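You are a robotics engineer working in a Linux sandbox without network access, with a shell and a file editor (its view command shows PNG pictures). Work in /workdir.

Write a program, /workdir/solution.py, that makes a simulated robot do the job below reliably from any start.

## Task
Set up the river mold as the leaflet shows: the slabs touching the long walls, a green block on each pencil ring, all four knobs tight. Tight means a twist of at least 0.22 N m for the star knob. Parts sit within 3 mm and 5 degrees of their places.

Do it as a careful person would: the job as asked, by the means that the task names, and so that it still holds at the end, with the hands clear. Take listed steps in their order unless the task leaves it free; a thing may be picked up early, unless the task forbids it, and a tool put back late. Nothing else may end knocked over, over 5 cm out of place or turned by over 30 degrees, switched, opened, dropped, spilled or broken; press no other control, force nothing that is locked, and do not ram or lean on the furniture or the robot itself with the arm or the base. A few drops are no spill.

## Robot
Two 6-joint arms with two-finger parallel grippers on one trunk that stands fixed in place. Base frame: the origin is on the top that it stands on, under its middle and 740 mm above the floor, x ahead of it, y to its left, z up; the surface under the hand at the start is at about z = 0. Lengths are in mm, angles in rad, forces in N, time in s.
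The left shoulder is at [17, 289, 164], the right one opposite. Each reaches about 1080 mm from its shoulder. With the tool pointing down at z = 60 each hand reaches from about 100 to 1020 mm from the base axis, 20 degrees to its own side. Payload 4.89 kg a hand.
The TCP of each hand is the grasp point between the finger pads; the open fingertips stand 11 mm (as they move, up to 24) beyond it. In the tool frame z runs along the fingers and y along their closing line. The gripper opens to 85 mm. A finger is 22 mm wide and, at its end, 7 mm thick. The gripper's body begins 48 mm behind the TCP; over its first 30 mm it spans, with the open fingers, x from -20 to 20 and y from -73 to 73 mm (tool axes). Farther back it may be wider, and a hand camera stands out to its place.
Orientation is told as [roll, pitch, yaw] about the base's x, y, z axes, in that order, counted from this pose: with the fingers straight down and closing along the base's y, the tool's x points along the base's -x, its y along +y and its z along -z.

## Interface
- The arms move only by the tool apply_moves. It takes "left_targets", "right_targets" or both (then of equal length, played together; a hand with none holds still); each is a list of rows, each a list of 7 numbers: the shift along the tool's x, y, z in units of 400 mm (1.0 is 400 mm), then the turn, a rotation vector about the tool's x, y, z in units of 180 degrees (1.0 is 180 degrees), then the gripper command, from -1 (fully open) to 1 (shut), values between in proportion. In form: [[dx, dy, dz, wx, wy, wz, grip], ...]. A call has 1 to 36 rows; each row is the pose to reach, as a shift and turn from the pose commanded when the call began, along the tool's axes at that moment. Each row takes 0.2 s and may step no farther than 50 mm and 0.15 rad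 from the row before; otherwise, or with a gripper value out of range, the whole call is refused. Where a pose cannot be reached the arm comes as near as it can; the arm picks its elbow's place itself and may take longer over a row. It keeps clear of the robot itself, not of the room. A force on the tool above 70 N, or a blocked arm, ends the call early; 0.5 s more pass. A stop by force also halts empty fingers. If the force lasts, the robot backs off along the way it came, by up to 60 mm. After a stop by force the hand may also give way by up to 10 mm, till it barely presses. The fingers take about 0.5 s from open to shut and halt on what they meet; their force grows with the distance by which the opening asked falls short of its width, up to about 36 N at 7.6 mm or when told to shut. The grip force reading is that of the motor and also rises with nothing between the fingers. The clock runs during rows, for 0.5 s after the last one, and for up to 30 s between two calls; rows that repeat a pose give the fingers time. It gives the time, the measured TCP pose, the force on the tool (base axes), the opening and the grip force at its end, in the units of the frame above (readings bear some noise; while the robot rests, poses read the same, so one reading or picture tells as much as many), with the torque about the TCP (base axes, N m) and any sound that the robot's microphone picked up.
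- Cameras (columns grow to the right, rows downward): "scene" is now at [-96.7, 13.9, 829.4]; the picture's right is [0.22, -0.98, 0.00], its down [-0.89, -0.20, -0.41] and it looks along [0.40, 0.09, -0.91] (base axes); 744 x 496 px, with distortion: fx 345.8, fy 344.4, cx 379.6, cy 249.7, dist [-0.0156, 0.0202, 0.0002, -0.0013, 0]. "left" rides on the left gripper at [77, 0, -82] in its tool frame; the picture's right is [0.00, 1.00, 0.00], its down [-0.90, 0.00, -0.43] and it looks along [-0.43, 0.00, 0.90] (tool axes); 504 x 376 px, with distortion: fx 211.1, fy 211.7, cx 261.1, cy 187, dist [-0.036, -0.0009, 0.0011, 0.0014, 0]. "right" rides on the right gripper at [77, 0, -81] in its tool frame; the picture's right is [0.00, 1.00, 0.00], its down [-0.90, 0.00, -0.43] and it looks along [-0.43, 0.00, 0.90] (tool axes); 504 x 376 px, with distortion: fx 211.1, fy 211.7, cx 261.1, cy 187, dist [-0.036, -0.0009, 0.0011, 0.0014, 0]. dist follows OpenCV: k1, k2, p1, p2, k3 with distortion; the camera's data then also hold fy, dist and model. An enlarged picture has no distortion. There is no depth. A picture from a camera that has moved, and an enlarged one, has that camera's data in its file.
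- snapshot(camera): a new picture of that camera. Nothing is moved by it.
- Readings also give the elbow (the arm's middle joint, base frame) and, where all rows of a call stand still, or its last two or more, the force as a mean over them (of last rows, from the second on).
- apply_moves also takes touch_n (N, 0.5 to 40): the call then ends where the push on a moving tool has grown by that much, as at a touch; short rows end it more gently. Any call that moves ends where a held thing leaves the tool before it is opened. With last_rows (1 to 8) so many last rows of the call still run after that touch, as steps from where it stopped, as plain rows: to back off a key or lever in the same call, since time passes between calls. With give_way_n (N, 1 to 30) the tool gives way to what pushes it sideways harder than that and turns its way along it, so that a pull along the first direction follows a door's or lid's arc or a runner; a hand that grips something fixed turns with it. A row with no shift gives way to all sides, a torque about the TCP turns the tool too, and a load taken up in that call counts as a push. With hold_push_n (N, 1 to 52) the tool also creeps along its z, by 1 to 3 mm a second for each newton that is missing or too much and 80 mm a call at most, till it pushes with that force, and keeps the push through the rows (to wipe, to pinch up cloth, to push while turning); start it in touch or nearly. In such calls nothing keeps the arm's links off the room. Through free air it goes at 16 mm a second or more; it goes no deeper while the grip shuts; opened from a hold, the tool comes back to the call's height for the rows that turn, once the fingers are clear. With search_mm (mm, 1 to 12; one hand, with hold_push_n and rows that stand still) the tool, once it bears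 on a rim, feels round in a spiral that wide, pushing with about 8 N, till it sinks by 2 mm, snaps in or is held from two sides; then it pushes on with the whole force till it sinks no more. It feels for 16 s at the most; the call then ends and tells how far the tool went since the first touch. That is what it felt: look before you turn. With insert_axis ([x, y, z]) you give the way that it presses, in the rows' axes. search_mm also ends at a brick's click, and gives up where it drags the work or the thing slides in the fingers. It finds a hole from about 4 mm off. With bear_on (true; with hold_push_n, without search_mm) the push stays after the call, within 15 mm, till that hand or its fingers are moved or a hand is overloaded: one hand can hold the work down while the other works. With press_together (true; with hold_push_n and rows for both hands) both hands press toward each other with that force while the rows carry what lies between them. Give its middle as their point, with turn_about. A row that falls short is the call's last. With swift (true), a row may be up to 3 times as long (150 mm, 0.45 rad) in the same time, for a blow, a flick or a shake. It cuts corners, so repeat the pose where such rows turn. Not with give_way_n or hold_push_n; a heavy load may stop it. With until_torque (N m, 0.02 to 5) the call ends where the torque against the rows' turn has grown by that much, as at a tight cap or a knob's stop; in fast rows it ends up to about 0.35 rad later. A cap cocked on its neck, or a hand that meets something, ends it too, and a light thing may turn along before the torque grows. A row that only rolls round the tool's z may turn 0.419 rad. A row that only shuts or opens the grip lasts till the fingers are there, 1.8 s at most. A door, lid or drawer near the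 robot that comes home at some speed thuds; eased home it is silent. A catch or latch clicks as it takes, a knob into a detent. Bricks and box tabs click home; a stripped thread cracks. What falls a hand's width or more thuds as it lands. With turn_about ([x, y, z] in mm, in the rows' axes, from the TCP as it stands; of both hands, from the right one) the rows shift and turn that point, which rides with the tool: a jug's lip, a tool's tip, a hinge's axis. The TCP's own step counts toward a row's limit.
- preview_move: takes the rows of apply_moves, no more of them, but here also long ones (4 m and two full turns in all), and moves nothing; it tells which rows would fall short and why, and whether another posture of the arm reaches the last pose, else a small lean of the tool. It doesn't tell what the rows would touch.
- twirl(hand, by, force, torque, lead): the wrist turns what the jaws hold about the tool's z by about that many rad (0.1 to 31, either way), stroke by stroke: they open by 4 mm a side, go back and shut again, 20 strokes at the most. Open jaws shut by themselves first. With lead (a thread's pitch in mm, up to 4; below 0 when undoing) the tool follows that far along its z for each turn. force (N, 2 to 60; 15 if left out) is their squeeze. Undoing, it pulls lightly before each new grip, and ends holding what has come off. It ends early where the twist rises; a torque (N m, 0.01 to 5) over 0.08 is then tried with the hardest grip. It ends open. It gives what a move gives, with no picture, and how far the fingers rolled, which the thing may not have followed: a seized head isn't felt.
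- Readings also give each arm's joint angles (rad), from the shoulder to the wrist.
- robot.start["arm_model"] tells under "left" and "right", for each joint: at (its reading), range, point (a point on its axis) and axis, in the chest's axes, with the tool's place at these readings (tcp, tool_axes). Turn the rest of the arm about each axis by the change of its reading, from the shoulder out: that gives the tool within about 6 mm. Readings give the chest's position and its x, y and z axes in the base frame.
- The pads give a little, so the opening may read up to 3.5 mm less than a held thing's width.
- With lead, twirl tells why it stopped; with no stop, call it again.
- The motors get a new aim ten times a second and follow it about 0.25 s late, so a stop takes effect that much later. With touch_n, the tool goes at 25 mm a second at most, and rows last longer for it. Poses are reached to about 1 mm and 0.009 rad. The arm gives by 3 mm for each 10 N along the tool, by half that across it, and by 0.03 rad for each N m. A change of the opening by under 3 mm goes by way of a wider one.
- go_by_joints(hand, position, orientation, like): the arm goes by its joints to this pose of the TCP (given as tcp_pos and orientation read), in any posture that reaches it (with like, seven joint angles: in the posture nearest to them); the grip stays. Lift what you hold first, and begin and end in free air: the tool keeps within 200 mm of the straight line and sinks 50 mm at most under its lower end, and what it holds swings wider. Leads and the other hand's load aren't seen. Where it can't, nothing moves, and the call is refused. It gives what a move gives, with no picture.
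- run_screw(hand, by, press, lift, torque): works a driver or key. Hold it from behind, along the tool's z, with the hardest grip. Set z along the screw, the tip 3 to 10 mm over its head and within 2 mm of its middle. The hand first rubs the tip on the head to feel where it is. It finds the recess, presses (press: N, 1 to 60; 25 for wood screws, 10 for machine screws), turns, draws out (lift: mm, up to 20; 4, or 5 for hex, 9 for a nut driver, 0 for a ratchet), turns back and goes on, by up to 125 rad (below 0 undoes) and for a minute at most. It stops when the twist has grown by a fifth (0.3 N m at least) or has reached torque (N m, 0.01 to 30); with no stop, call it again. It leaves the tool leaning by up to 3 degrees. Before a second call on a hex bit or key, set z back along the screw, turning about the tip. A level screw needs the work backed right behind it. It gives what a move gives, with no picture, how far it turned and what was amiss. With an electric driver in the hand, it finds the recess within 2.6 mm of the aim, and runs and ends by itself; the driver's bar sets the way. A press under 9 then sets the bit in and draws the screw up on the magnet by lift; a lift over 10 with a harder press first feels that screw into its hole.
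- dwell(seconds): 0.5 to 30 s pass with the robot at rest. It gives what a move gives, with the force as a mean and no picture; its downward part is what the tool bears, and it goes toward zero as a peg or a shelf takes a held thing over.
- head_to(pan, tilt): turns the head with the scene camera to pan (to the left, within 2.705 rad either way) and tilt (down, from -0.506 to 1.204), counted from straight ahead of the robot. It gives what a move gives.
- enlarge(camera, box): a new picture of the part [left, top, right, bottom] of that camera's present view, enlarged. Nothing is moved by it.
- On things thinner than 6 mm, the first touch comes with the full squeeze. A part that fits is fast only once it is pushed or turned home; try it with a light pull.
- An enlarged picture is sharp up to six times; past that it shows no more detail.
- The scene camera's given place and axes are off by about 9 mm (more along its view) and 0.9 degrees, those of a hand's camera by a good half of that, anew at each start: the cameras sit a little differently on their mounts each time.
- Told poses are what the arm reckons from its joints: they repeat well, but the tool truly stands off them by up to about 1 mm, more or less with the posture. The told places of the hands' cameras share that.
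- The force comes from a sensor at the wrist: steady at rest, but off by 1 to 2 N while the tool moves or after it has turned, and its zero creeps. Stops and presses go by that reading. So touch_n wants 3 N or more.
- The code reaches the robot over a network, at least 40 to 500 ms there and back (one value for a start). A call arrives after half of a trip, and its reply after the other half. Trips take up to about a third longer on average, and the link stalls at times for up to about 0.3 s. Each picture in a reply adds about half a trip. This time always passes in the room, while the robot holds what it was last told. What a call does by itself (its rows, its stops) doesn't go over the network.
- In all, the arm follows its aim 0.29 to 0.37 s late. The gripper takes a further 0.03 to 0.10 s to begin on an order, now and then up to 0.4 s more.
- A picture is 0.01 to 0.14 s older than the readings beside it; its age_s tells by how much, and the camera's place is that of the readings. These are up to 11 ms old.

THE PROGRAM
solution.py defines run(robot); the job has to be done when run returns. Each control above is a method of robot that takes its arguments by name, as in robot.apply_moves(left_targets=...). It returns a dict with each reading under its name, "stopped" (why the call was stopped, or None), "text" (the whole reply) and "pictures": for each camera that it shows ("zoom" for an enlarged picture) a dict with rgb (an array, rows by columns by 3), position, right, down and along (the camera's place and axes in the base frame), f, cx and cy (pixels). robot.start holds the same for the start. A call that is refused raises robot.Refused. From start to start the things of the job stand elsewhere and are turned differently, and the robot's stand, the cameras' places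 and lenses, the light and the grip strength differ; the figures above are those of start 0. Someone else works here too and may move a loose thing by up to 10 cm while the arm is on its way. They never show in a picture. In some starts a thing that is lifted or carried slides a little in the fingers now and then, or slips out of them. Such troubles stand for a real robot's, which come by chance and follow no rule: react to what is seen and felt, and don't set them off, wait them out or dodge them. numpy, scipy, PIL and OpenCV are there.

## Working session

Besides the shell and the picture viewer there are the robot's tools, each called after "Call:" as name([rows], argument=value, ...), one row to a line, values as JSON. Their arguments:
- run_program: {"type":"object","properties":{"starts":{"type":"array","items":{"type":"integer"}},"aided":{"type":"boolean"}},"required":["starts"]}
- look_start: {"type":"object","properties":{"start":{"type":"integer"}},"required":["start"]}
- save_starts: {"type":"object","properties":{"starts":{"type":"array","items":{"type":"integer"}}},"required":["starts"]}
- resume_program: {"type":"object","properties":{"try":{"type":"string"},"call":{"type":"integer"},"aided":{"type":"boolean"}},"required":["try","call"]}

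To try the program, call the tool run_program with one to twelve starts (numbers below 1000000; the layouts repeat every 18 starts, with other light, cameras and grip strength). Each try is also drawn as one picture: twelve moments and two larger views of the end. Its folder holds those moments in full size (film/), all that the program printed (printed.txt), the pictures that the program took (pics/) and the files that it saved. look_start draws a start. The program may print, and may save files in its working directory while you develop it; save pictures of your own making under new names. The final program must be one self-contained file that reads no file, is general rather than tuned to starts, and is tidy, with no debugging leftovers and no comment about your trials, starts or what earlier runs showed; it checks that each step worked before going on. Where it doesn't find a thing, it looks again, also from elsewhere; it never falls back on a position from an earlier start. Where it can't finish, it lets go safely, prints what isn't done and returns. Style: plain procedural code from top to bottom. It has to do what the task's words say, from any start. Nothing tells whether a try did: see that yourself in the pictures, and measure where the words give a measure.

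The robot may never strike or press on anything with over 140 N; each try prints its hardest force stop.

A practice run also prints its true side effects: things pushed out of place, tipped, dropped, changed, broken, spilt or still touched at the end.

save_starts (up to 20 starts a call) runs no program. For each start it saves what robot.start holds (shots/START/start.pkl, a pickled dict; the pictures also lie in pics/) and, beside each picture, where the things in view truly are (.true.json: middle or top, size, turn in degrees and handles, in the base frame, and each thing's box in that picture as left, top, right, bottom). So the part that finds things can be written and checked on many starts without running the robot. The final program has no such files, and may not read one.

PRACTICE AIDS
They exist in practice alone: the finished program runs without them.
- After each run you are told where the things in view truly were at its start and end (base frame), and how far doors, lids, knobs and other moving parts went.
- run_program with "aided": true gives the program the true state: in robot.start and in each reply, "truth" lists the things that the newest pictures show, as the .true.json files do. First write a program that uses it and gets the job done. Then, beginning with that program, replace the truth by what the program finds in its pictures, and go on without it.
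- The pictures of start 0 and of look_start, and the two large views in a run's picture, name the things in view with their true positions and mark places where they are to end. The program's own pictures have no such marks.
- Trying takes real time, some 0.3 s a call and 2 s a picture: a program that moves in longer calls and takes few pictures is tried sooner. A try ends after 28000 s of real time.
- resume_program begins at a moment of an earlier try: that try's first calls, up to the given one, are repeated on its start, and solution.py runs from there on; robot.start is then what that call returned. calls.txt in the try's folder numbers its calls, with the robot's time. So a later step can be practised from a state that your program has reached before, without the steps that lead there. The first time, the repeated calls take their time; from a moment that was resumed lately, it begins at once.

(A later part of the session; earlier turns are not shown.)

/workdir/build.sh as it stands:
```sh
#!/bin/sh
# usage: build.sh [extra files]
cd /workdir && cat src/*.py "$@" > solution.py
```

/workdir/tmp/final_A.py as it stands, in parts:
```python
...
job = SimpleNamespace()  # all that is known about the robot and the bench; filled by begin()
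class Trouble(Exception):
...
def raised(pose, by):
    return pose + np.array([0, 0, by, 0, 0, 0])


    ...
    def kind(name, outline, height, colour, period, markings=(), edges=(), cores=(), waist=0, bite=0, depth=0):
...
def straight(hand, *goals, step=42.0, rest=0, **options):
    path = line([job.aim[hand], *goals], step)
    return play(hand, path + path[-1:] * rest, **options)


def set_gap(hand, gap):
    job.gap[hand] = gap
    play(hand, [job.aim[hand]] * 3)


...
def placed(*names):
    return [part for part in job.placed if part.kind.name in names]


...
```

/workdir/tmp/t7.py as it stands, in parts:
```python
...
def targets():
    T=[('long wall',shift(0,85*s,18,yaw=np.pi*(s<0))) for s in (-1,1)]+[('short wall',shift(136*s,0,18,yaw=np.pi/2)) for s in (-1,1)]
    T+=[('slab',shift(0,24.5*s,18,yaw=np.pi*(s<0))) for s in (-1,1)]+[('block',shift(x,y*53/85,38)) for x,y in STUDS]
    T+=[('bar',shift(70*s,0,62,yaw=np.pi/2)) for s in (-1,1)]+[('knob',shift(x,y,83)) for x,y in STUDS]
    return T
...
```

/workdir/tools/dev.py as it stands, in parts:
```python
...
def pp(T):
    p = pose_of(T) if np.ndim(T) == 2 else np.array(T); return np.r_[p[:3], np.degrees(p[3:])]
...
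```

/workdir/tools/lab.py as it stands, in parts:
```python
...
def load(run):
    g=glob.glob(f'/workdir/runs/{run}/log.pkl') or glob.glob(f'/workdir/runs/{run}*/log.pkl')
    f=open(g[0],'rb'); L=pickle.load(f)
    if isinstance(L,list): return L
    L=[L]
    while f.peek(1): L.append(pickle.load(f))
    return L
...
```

View /workdir/runs/038_start217/film.png

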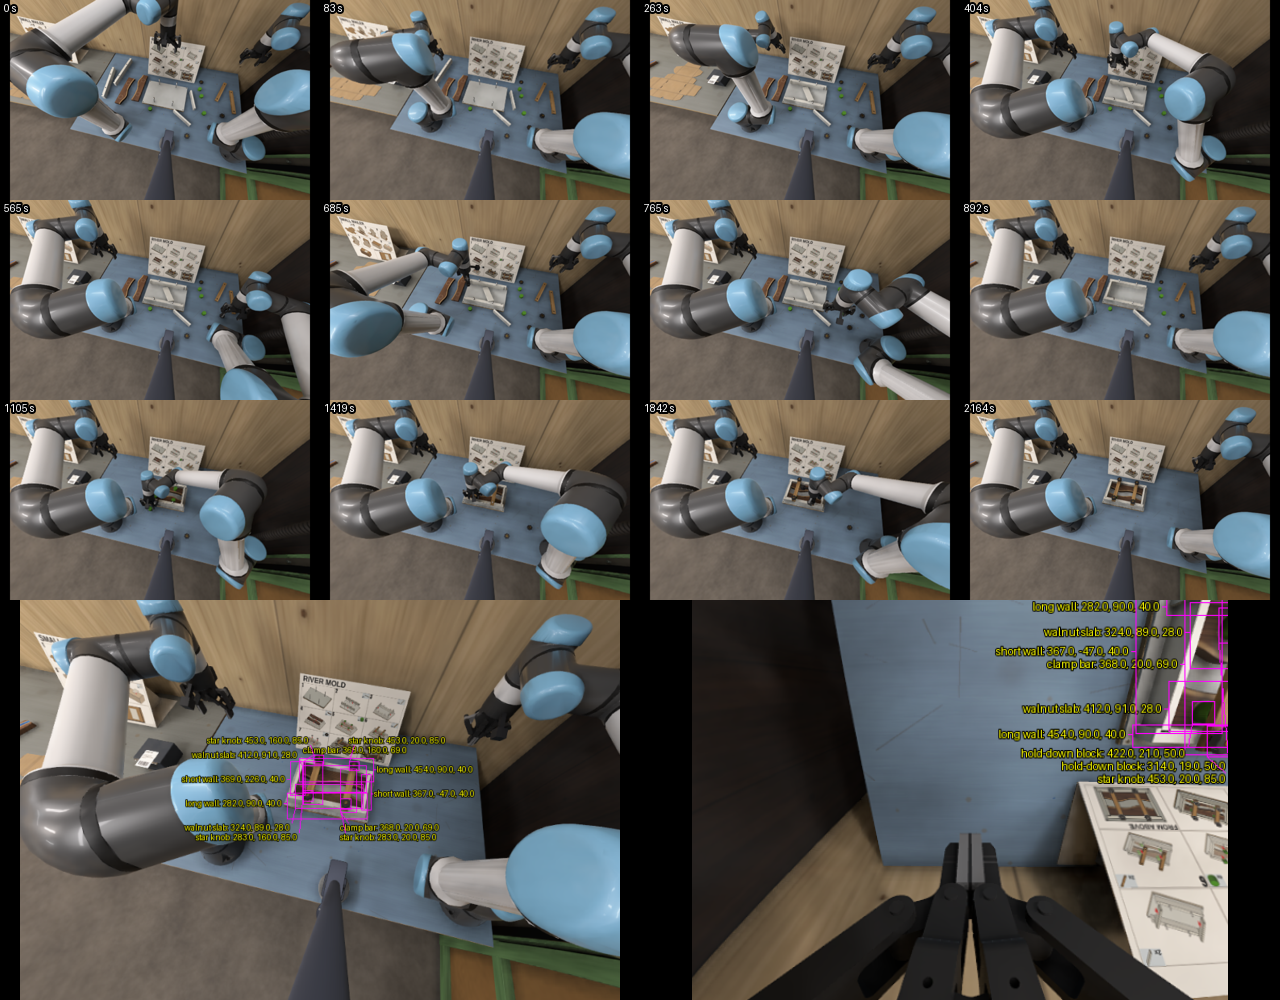

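```bash
cd /workdir && ls runs/038_start212/pics | tail -8; cat $(ls runs/038_start212/pics/*right.json | tail -1) | cut -c1-400; cat tools/montage.py; cat py
cat > tmp/hid.py <<'EOF'
import glob,json,numpy as np,cv2,sys
from PIL import Image
want={212:(314.5,109),215:(421.5,161.5),221:(421.5,161.5),222:(421.5,161.5)}
rows=[]
for s,(x,y) in want.items():
    fs=sorted(f for f in glob.glob(f'runs/038_start{s}/pics/*.json') if 'scene' not in f and 'true' not in f)
    out=[]
    for f in fs[::-1]:
        d=json.load(open(f)); R=np.array([d['right'],d['down'],d['along']]); p=np.array(d['position'])
        K=np.array([[d['f'],0,d['cx']],[0,d.get('fy',d['f']),d['cy']],[0,0,1]])
        a=np.linspace(0,6.28,24); P=np.vstack([[x,y,50]]+[np.c_[x+15*np.cos(a),y+15*np.sin(a),0*a+38]])
        c=(P-p)@R.T
        if c[0,2]<50 or np.linalg.norm(c[0])>300: continue
        u=cv2.projectPoints(c,np.zeros(3),np.zeros(3),K,np.array(d['dist'],float))[0][:,0]
        if not(45<u[0,0]<459 and 45<u[0,1]<331): continue
        g=[h for h in glob.glob(f[:-5]+'.*') if not h.endswith('json')][0]
        im=np.array(Image.open(g).convert('RGB')); u0=np.int32(u[0])
        cr=cv2.resize(im[u0[1]-45:u0[1]+45,u0[0]-45:u0[0]+45],None,fx=3,fy=3,interpolation=cv2.INTER_CUBIC)
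        cr=np.uint8(255*(cr/255.)**.7)
        cv2.putText(cr,f'{s} {f.split("/")[-1][:-5]}',(4,16),0,.5,(255,255,0),1); out.append(cr)
        if len(out)==12: break
    out=[out[i] for i in (0,2,5,8,11)]
    rows.append(np.hstack(out))
Image.fromarray(np.vstack(rows)).save('tmp/hidden.png')
EOF
python3 tmp/hid.py
```

```text
435_right.json
435_right.png
437_right.json
437_right.png
443_right.json
443_right.png
445_right.json
445_right.png
{"position": [403.5, 29.7, 213.6], "right": [0.7691, 0.6391, 0.0027], "down": [0.5761, -0.6951, 0.4302], "along": [0.2768, -0.3293, -0.9028], "f": 211.1, "cx": 261.1, "cy": 187.0, "fy": 211.7, "dist": [-0.036, -0.0009, 0.0011, 0.0014, 0], "model": "radial", "age_s": 0.117}
import sys
from PIL import Image, ImageDraw
def montage(out, files, cols, scale=1.0, labels=True):
    ims=[Image.open(f).convert('RGB') if isinstance(f,str) else Image.fromarray(f) for f in files]
    ims=[i.resize((int(i.width*scale),int(i.height*scale)),Image.LANCZOS) for i in ims]
    w=max(i.width for i in ims);h=max(i.height for i in ims)
    rows=(len(ims)+cols-1)//cols
    M=Image.new('RGB',(w*cols,h*rows))
    d=ImageDraw.Draw(M)
    for k,i in enumerate(ims):
        M.paste(i,(k%cols*w,k//cols*h))
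        if labels and isinstance(files[k],str): d.text((k%cols*w+3,k//cols*h+3),files[k][-30:],fill=(255,255,0))
    M.save(out)
if __name__=='__main__':
    montage(sys.argv[1],sys.argv[4:],int(sys.argv[2]),float(sys.argv[3]))
#!/bin/sh
cd /workdir && PYTHONPATH=$PYTHONPATH:/workdir/tools exec python "$@"
```

View /workdir/tmp/hidden.png

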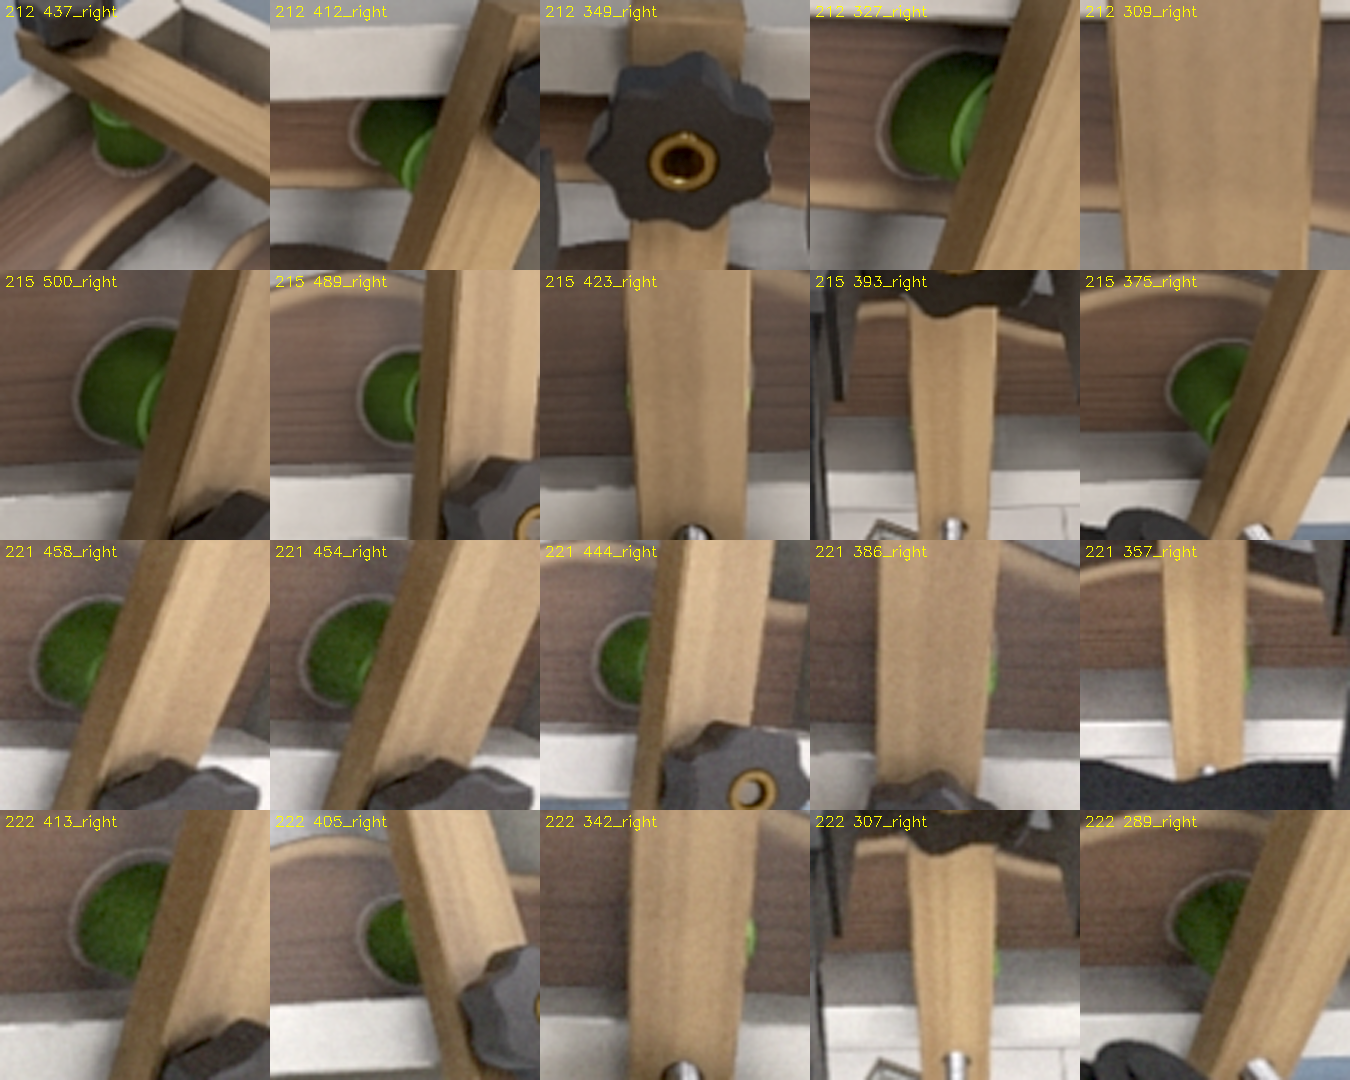

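```bash
cd /workdir && cat > tools/x12.py <<'EOF'


# recovery test on a shortened job: lets go of knobs right over their studs
class Done(BaseException): pass
DICE = []; DROPS = Counter(); T0 = []
_steps = steps
def steps():
    every = list(_steps())
    return [s for s in every if s[0] == 'long wall'] + [s for s in every if s[0] == 'bar'][:1] + [s for s in every if s[0] == 'knob'][:2]
_line_up = line_up
def line_up(hand, pose):
    if not DICE: DICE.append(np.random.default_rng(int(abs(job.fix['left'][0]) * 1e4)))
    grip = job.grip[hand]; n = len(placed('knob'))
    if grip and grip.part.kind.name == 'knob' and not DROPS[n]:
        DROPS[n] += 1
        straight(hand, raised(pose, DICE[0].uniform(0, 14)), step=5, rest=2)
        set_gap(hand, grip.width + 8); print('TIP knob', pp(job.aim[hand])); set_gap(hand, 0)
    return _line_up(hand, pose)
_search = search
def search(kinds):
    if DROPS and job.vain_searches: raise Done()
    _search(kinds)
_travel = travel
def travel(*a, **k):
    T0.append(time.time())
    if T0[-1] - T0[0] > 1500: raise Done()
    return _travel(*a, **k)
EOF
./build.sh tools/x12.py tools/dev.py && python3 -c "import solution"
```

```text
(no output)
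```

Call:
run_program(starts=[148,149,150,151], aided=true)

```text
start 148: the program ran to its end; ended at 919 s after 302 calls; force stops 0; side effects: none; picture: runs/039_start148/film.png
truly, at the start (base frame, mm): walnut slab middle [293.0, 304.0, 10.0], turned 5.0 degrees; long wall middle [403.0, 476.0, 22.0], turned -5.0 degrees; short wall middle [466.0, -409.0, 22.0], turned 81.0 degrees; clamp bar middle [485.0, -275.0, 7.0], turned -87.0 degrees; walnut slab middle [373.0, 400.0, 10.0], turned 0.0 degrees; long wall middle [431.0, 585.0, 22.0], turned -20.0 degrees; short wall middle [448.0, -175.0, 22.0], turned -90.0 degrees; clamp bar middle [468.0, -328.0, 7.0], turned -91.0 degrees; hold-down block middle [285.0, -165.0, 12.0], turned -169.0 degrees; hold-down block middle [610.0, -201.0, 12.0], turned 177.0 degrees; hold-down block middle [140.0, 97.0, 12.0], turned -147.0 degrees; hold-down block middle [170.0, 45.0, 12.0], turned 3.0 degrees; star knob middle [423.0, -131.0, 10.0], turned 173.0 degrees; star knob middle [100.0, -169.0, 10.0], turned -78.0 degrees; leaflet middle [615.0, 81.0, 133.0], turned -96.0 degrees
truly, at the end (base frame, mm): walnut slab middle [293.0, 304.0, 10.0], turned 5.0 degrees; long wall middle [453.0, 90.0, 40.0], turned -90.0 degrees; short wall middle [466.0, -409.0, 22.0], turned 81.0 degrees; clamp bar middle [369.0, 160.0, 69.0], turned -90.0 degrees; walnut slab middle [373.0, 400.0, 10.0], turned 0.0 degrees; long wall middle [284.0, 90.0, 40.0], turned 90.0 degrees; short wall middle [448.0, -175.0, 22.0], turned -90.0 degrees; clamp bar middle [468.0, -328.0, 7.0], turned -91.0 degrees; hold-down block middle [285.0, -165.0, 12.0], turned -169.0 degrees; hold-down block middle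 [610.0, -201.0, 12.0], turned 177.0 degrees; hold-down block middle [140.0, 97.0, 12.0], turned -147.0 degrees; hold-down block middle [170.0, 45.0, 12.0], turned 3.0 degrees; star knob middle [283.0, 160.0, 85.0], turned 42.0 degrees; star knob middle [207.0, -388.0, 10.0], turned -66.0 degrees; star knob middle [453.0, 160.0, 85.0], turned -141.0 degrees; address label middle [306.0, 832.0, 75.0], turned -90.0 degrees
real 1357 cpu 73 pictures 114 MB 430
Not in place: short wall, short wall, slab, slab, block, block, block, block, bar, knob, knob
Setback: the knob slipped out of the fingers
Setback: the knob slipped out of the fingers
Setback: the knob isn't where it was
Setback: the left hand stopped on its way: stopped in row 7 (left hand): the held thing left the tool; the commanded pose is now the measured

start 149: the program ran to its end; ended at 983 s after 356 calls; force stops 0; side effects: mould knob0 on the floor; picture: runs/039_start149/film.png
truly, at the start (base frame, mm): walnut slab middle [283.0, 315.0, 10.0], turned 0.0 degrees; long wall middle [526.0, 485.0, 22.0], turned 4.0 degrees; short wall middle [402.0, -111.0, 22.0], turned -82.0 degrees; clamp bar middle [574.0, -256.0, 7.0], turned -86.0 degrees; walnut slab middle [354.0, 409.0, 10.0], turned 1.0 degrees; long wall middle [412.0, 574.0, 22.0], turned -170.0 degrees; short wall middle [410.0, -161.0, 22.0], turned -85.0 degrees; clamp bar middle [453.0, -327.0, 7.0], turned -90.0 degrees; hold-down block middle [498.0, 81.0, 12.0], turned -128.0 degrees; hold-down block middle [356.0, -209.0, 12.0], turned 170.0 degrees; hold-down block middle [415.0, -247.0, 12.0], turned 84.0 degrees; hold-down block middle [198.0, 104.0, 12.0], turned -125.0 degrees; star knob middle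 [231.0, -246.0, 10.0], turned 133.0 degrees; star knob middle [334.0, -438.0, 10.0], turned -64.0 degrees; star knob middle [420.0, -417.0, 10.0], turned -131.0 degrees; leaflet middle [639.0, 127.0, 133.0], turned -90.0 degrees
truly, at the end (base frame, mm): walnut slab middle [283.0, 315.0, 10.0], turned 0.0 degrees; long wall middle [453.0, 90.0, 40.0], turned -90.0 degrees; short wall middle [402.0, -111.0, 22.0], turned -82.0 degrees; clamp bar middle [574.0, -256.0, 7.0], turned -86.0 degrees; walnut slab middle [354.0, 409.0, 10.0], turned 1.0 degrees; long wall middle [284.0, 90.0, 40.0], turned 90.0 degrees; short wall middle [410.0, -161.0, 22.0], turned -85.0 degrees; clamp bar middle [368.0, 161.0, 69.0], turned -90.0 degrees; hold-down block middle [498.0, 81.0, 12.0], turned -128.0 degrees; hold-down block middle [356.0, -209.0, 12.0], turned 170.0 degrees; hold-down block middle [415.0, -247.0, 12.0], turned 84.0 degrees; hold-down block middle [198.0, 104.0, 12.0], turned -125.0 degrees; star knob middle [334.0, -438.0, 10.0], turned -64.0 degrees; star knob middle [283.0, 160.0, 85.0], turned 165.0 degrees; star knob middle [221.0, -314.0, 10.0], turned -134.0 degrees
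real 1518 cpu 215 pictures 173 MB 374
<run_path>.Done
Setback: the knob slipped out of the fingers

start 150: the program ran to its end; ended at 858 s after 261 calls; force stops 0; side effects: none; picture: runs/039_start150/film.png
truly, at the start (base frame, mm): walnut slab middle [373.0, 310.0, 10.0], turned 0.0 degrees; long wall middle [455.0, 471.0, 22.0], turned 5.0 degrees; short wall middle [473.0, -97.0, 22.0], turned -85.0 degrees; clamp bar middle [462.0, -269.0, 7.0], turned -90.0 degrees; walnut slab middle [373.0, 400.0, 10.0], turned 0.0 degrees; long wall middle [357.0, 590.0, 22.0], turned -172.0 degrees; short wall middle [534.0, -193.0, 22.0], turned 117.0 degrees; clamp bar middle [584.0, -380.0, 7.0], turned 80.0 degrees; hold-down block middle [314.0, -155.0, 12.0], turned 92.0 degrees; hold-down block middle [111.0, 11.0, 12.0], turned -81.0 degrees; hold-down block middle [286.0, -259.0, 12.0], turned 4.0 degrees; hold-down block middle [184.0, 137.0, 12.0], turned -163.0 degrees; star knob middle [227.0, -156.0, 10.0], turned -150.0 degrees; star knob middle [268.0, -391.0, 10.0], turned 127.0 degrees; star knob middle [382.0, -199.0, 10.0], turned -15.0 degrees; leaflet middle [647.0, 149.0, 133.0], turned -90.0 degrees
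truly, at the end (base frame, mm): walnut slab middle [373.0, 310.0, 10.0], turned 0.0 degrees; long wall middle [453.0, 90.0, 40.0], turned -90.0 degrees; short wall middle [473.0, -97.0, 22.0], turned -85.0 degrees; clamp bar middle [462.0, -269.0, 7.0], turned -90.0 degrees; walnut slab middle [373.0, 400.0, 10.0], turned 0.0 degrees; long wall middle [283.0, 90.0, 40.0], turned 90.0 degrees; short wall middle [534.0, -193.0, 22.0], turned 117.0 degrees; clamp bar middle [368.0, 160.0, 69.0], turned 90.0 degrees; hold-down block middle [314.0, -155.0, 12.0], turned 92.0 degrees; hold-down block middle [111.0, 11.0, 12.0], turned -81.0 degrees; hold-down block middle [286.0, -259.0, 12.0], turned 4.0 degrees; hold-down block middle [184.0, 137.0, 12.0], turned -163.0 degrees; star knob middle [453.0, 160.0, 85.0], turned -15.0 degrees; star knob middle [268.0, -391.0, 10.0], turned 127.0 degrees; star knob middle [283.0, 160.0, 85.0], turned -65.0 degrees; address label middle [306.0, 832.0, 75.0], turned -90.0 degrees
real 1295 cpu 54 pictures 95 MB 388
Not in place: short wall, short wall, slab, slab, block, block, block, block, bar, knob, knob
Setback: the knob slipped out of the fingers
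Setback: the knob isn't where it was
Setback: the knob slipped out of the fingers

start 151: the program ran to its end; ended at 833 s after 245 calls; force stops 0; side effects: none; picture: runs/039_start151/film.png
truly, at the start (base frame, mm): walnut slab middle [398.0, 311.0, 10.0], turned -1.0 degrees; long wall middle [303.0, 497.0, 22.0], turned 9.0 degrees; short wall middle [166.0, -87.0, 22.0], turned -3.0 degrees; clamp bar middle [490.0, -267.0, 7.0], turned -82.0 degrees; walnut slab middle [383.0, 405.0, 10.0], turned 0.0 degrees; long wall middle [416.0, 604.0, 22.0], turned -167.0 degrees; short wall middle [641.0, -154.0, 22.0], turned 65.0 degrees; clamp bar middle [469.0, -333.0, 7.0], turned -88.0 degrees; hold-down block middle [281.0, -151.0, 12.0], turned -109.0 degrees; hold-down block middle [331.0, -271.0, 12.0], turned -144.0 degrees; hold-down block middle [215.0, -186.0, 12.0], turned -5.0 degrees; hold-down block middle [195.0, 102.0, 12.0], turned -100.0 degrees; star knob middle [61.0, -292.0, 10.0], turned -154.0 degrees; star knob middle [68.0, -178.0, 10.0], turned -88.0 degrees; star knob middle [441.0, -137.0, 10.0], turned -126.0 degrees; star knob middle [242.0, -391.0, 10.0], turned 145.0 degrees
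truly, at the end (base frame, mm): walnut slab middle [398.0, 311.0, 10.0], turned -1.0 degrees; long wall middle [453.0, 91.0, 40.0], turned -90.0 degrees; short wall middle [166.0, -87.0, 22.0], turned -3.0 degrees; clamp bar middle [490.0, -267.0, 7.0], turned -82.0 degrees; walnut slab middle [383.0, 405.0, 10.0], turned 0.0 degrees; long wall middle [283.0, 90.0, 40.0], turned 90.0 degrees; short wall middle [641.0, -154.0, 22.0], turned 65.0 degrees; clamp bar middle [368.0, 160.0, 69.0], turned -90.0 degrees; hold-down block middle [281.0, -151.0, 12.0], turned -109.0 degrees; hold-down block middle [331.0, -271.0, 12.0], turned -144.0 degrees; hold-down block middle [215.0, -186.0, 12.0], turned -5.0 degrees; hold-down block middle [195.0, 102.0, 12.0], turned -100.0 degrees; star knob middle [484.0, 266.0, 18.0], turned -172.0 degrees; star knob middle [283.0, 160.0, 85.0], turned -139.0 degrees; star knob middle [453.0, 160.0, 85.0], turned 94.0 degrees; address label middle [306.0, 832.0, 75.0], turned -90.0 degrees
real 1240 cpu 55 pictures 88 MB 387
Not in place: short wall, short wall, slab, slab, block, block, block, block, bar, knob, knob
Setback: the knob slipped out of the fingers
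Setback: the knob slipped out of the fingers
```

```bash
cd /workdir && ./build.sh && md5sum solution.py tmp/final_A.py; for s in 148 149 150 151; do echo == $s; sed -n '/TIP knob/,$p' runs/039_start$s/log.txt | grep -E "^(TIP|LOCATE|PICK|Setback|INSERT knob|FEEL_TOP|PUT_DOWN)" | cut -c1-150; done
```

```text
6bdf453a52bc3fc05ac987f45969b8c6  solution.py
6bdf453a52bc3fc05ac987f45969b8c6  tmp/final_A.py
== 148
TIP knob [284.16 159.99 142.85  -0.    -0.28  -2.77]
Setback: the knob slipped out of the fingers
LOCATE knob False 147 [283.25 159.11  94.     0.49  -0.53  99.21]
PICK knob right [283.28 159.77  84.5    0.49  -0.53  98.99] grip [ -0.84  -0.19  26.54   0.     0.   -77.14] gap 46.2 final True grooves 0.0 loose 13 
INSERT knob 1.5
FEEL_TOP knob -0.3
PICK knob right [ 100.09 -169.17    0.07    0.     -0.   -167.44] grip [ -1.72   0.86  26.93   0.     8.59 180.  ] gap 46.2 final True grooves 0.0 loo
TIP knob [456.3  157.67 135.51   0.     8.6   -0.82]
Setback: the knob slipped out of the fingers
LOCATE knob False 172 [453.43 159.12  94.11   1.21  -2.13 125.96]
PICK knob right [452.96 159.66  84.62   1.21  -2.13 125.98] grip [   0.37   -0.77   26.54    0.      0.   -154.29] gap 46.2 final False grooves 0.0 lo
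PUT_DOWN knob [ 356.   -246.      0.      0.      0.    140.19] [ 357.03 -245.38   26.34    0.     -0.03  -14.09]
PICK knob right [ 357.   -243.87    0.01   -0.      0.    140.49] grip [   0.84   -0.19   26.54    0.      0.   -102.86] gap 46.2 final True grooves 0
INSERT knob -1.0
FEEL_TOP knob -0.4
== 149
TIP knob [285.71 161.75 136.25   0.     8.6   -1.61]
Setback: the knob slipped out of the fingers
LOCATE knob False 47 [300.72 136.66  90.01  -3.62   1.41 104.84]
LOCATE knob False 95 [ 469.58  226.21    9.5  -180.     -0.    -22.75]
LOCATE knob False 78 [289.12 -11.92   9.5  180.    -0.   157.6 ]
LOCATE knob False 97 [ 464.12  223.62    9.5  -180.      0.   -145.21]
LOCATE knob False 116 [120.09 354.18  17.25 -90.    77.14  22.88]
PICK knob right [ 421.13 -416.2     0.03   -0.      0.     36.41] grip [ 1.72  0.86 26.93  0.    8.59  0.  ] gap 46.2 final True grooves 0.0 loose 12 
INSERT knob -1.0
FEEL_TOP knob 0.6
LOCATE knob False 102 [ 488.58 -116.26    9.5   180.      0.    -27.29]
== 150
TIP knob [282.83 161.55 147.1   -0.    -0.3   -1.19]
Setback: the knob slipped out of the fingers
LOCATE knob False 151 [ 282.79  160.6    93.69   -1.19    0.3  -100.58]
PICK knob right [ 282.62  161.13   84.18   -1.19    0.3  -100.74] grip [  0.67   0.53  26.54   0.     0.   128.57] gap 46.2 final False grooves 0.0 lo
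PUT_DOWN knob [ 428.   -180.      0.      0.      0.   -130.43] [ 428.41 -180.87   26.58    0.     -0.16   -1.86]
PICK knob right [ 429.81 -180.4     0.01    0.      0.   -130.91] grip [  0.67   0.53  26.54   0.     0.   128.57] gap 46.2 final True grooves 0.0 loo
INSERT knob 0.3
FEEL_TOP knob -0.1
PICK knob right [ 226.73 -154.84    0.01   -0.     -0.     16.7 ] grip [ -0.37  -0.77  26.54   0.     0.   -25.71] gap 46.2 final True grooves 0.0 loo
Setback: the knob isn't where it was
LOCATE knob False 0 [452.5  160.38  92.5 ]
LOCATE knob False 215 [ 281.63 -111.32    9.54    0.     -0.   -136.58]
PICK knob right [ 281.21 -111.21    0.05    0.      0.   -136.17] grip [  -0.67    0.53   26.54    0.      0.   -128.57] gap 46.2 final True grooves 0
TIP knob [453.24 159.7  146.94  -0.    -0.02  -1.37]
Setback: the knob slipped out of the fingers
LOCATE knob False 170 [452.65 161.    94.06   2.67   1.56  26.33]
PICK knob right [452.   161.29  84.57   2.67   1.56  26.91] grip [ 0.    0.86 26.54  0.    0.    0.  ] gap 46.2 final False grooves 0.0 loose 12 t 608
PUT_DOWN knob [ 392.   -198.      0.      0.      0.    -16.23] [ 393.2  -197.46   27.23    0.      0.    -16.23]
PICK knob right [ 392.26 -196.93    0.01    0.     -0.    -15.87] grip [ 0.84 -0.19 26.54  0.    0.   77.14] gap 46.2 final True grooves 0.0 loose 12 
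INSERT knob -0.2
FEEL_TOP knob 0.1
== 151
TIP knob [284.95 160.94 139.52  -0.    -0.18  -1.42]
Setback: the knob slipped out of the fingers
LOCATE knob False 157 [283.86 159.77  94.18  -0.03  -1.64 149.47]
PICK knob right [283.6  160.39  84.68  -0.03  -1.64 149.18] grip [   0.37   -0.77   26.54    0.      0.   -154.29] gap 46.2 final False grooves 0.0 lo
PUT_DOWN knob [ 410.   -178.      0.      0.      0.    162.54] [ 410.67 -177.04   26.58    0.      0.26    8.25]
PICK knob right [ 410.92 -175.86    0.01    0.      0.    163.48] grip [   0.37   -0.77   26.54    0.      0.   -154.29] gap 46.2 final True grooves 0
INSERT knob -1.8
FEEL_TOP knob 0.3
LOCATE knob False 115 [ 465.83  -63.79    9.5   180.      0.   -154.  ]
LOCATE knob False 216 [ 243.22 -392.37    9.53   -0.     -0.    -47.07]
PICK knob right [  68.8  -177.76    0.01    0.      0.     27.11] grip [ 1.72  0.86 26.93  0.    8.59  0.  ] gap 46.2 final True grooves 0.0 loose 12 
TIP knob [456.8  160.06 139.84   0.     8.79  -2.13]
Setback: the knob slipped out of the fingers
LOCATE knob False 0 [453.64 161.41  92.5 ]
LOCATE knob False 150 [484.77 272.81   9.51   0.     0.    54.37]
PICK knob right [ 243.42 -392.23    0.03   -0.     -0.    -48.59] grip [ 1.59  3.13 27.79  0.   17.19 77.14] gap 46.2 final True grooves 0.0 loose 12 
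INSERT knob 0.3
FEEL_TOP knob 0.6
```

```bash
cd /workdir && cmp solution.py runs/038_start212/solution.py && echo same; python3 - <<'EOF'
import ast,re
s=open('solution.py').read(); t=ast.parse(s)
names=[n.name for n in t.body if isinstance(n,(ast.FunctionDef,ast.ClassDef))]+[x.id for n in t.body if isinstance(n,ast.Assign) for x in ast.walk(n.targets[0]) if isinstance(x,ast.Name)]
print('unused',[n for n in names if len(re.findall(r'\b'+n+r'\b',s))<2],'dups',{n for n in names if names.count(n)>1})
EOF
grep -n -i -E "trial|earlier run|debug|todo|practice|start [0-9]|imwrite|savez|\.save\(" solution.py; grep -n "print(" solution.py
```

```text
same
unused ['run'] dups set()
32:        print(f"Setback: {trouble}")
1767:        print(f"Stopped: {trouble}")
1770:    print("Not in place: " + ", ".join(to_do.elements()) if to_do else "The mold is set up.")
```

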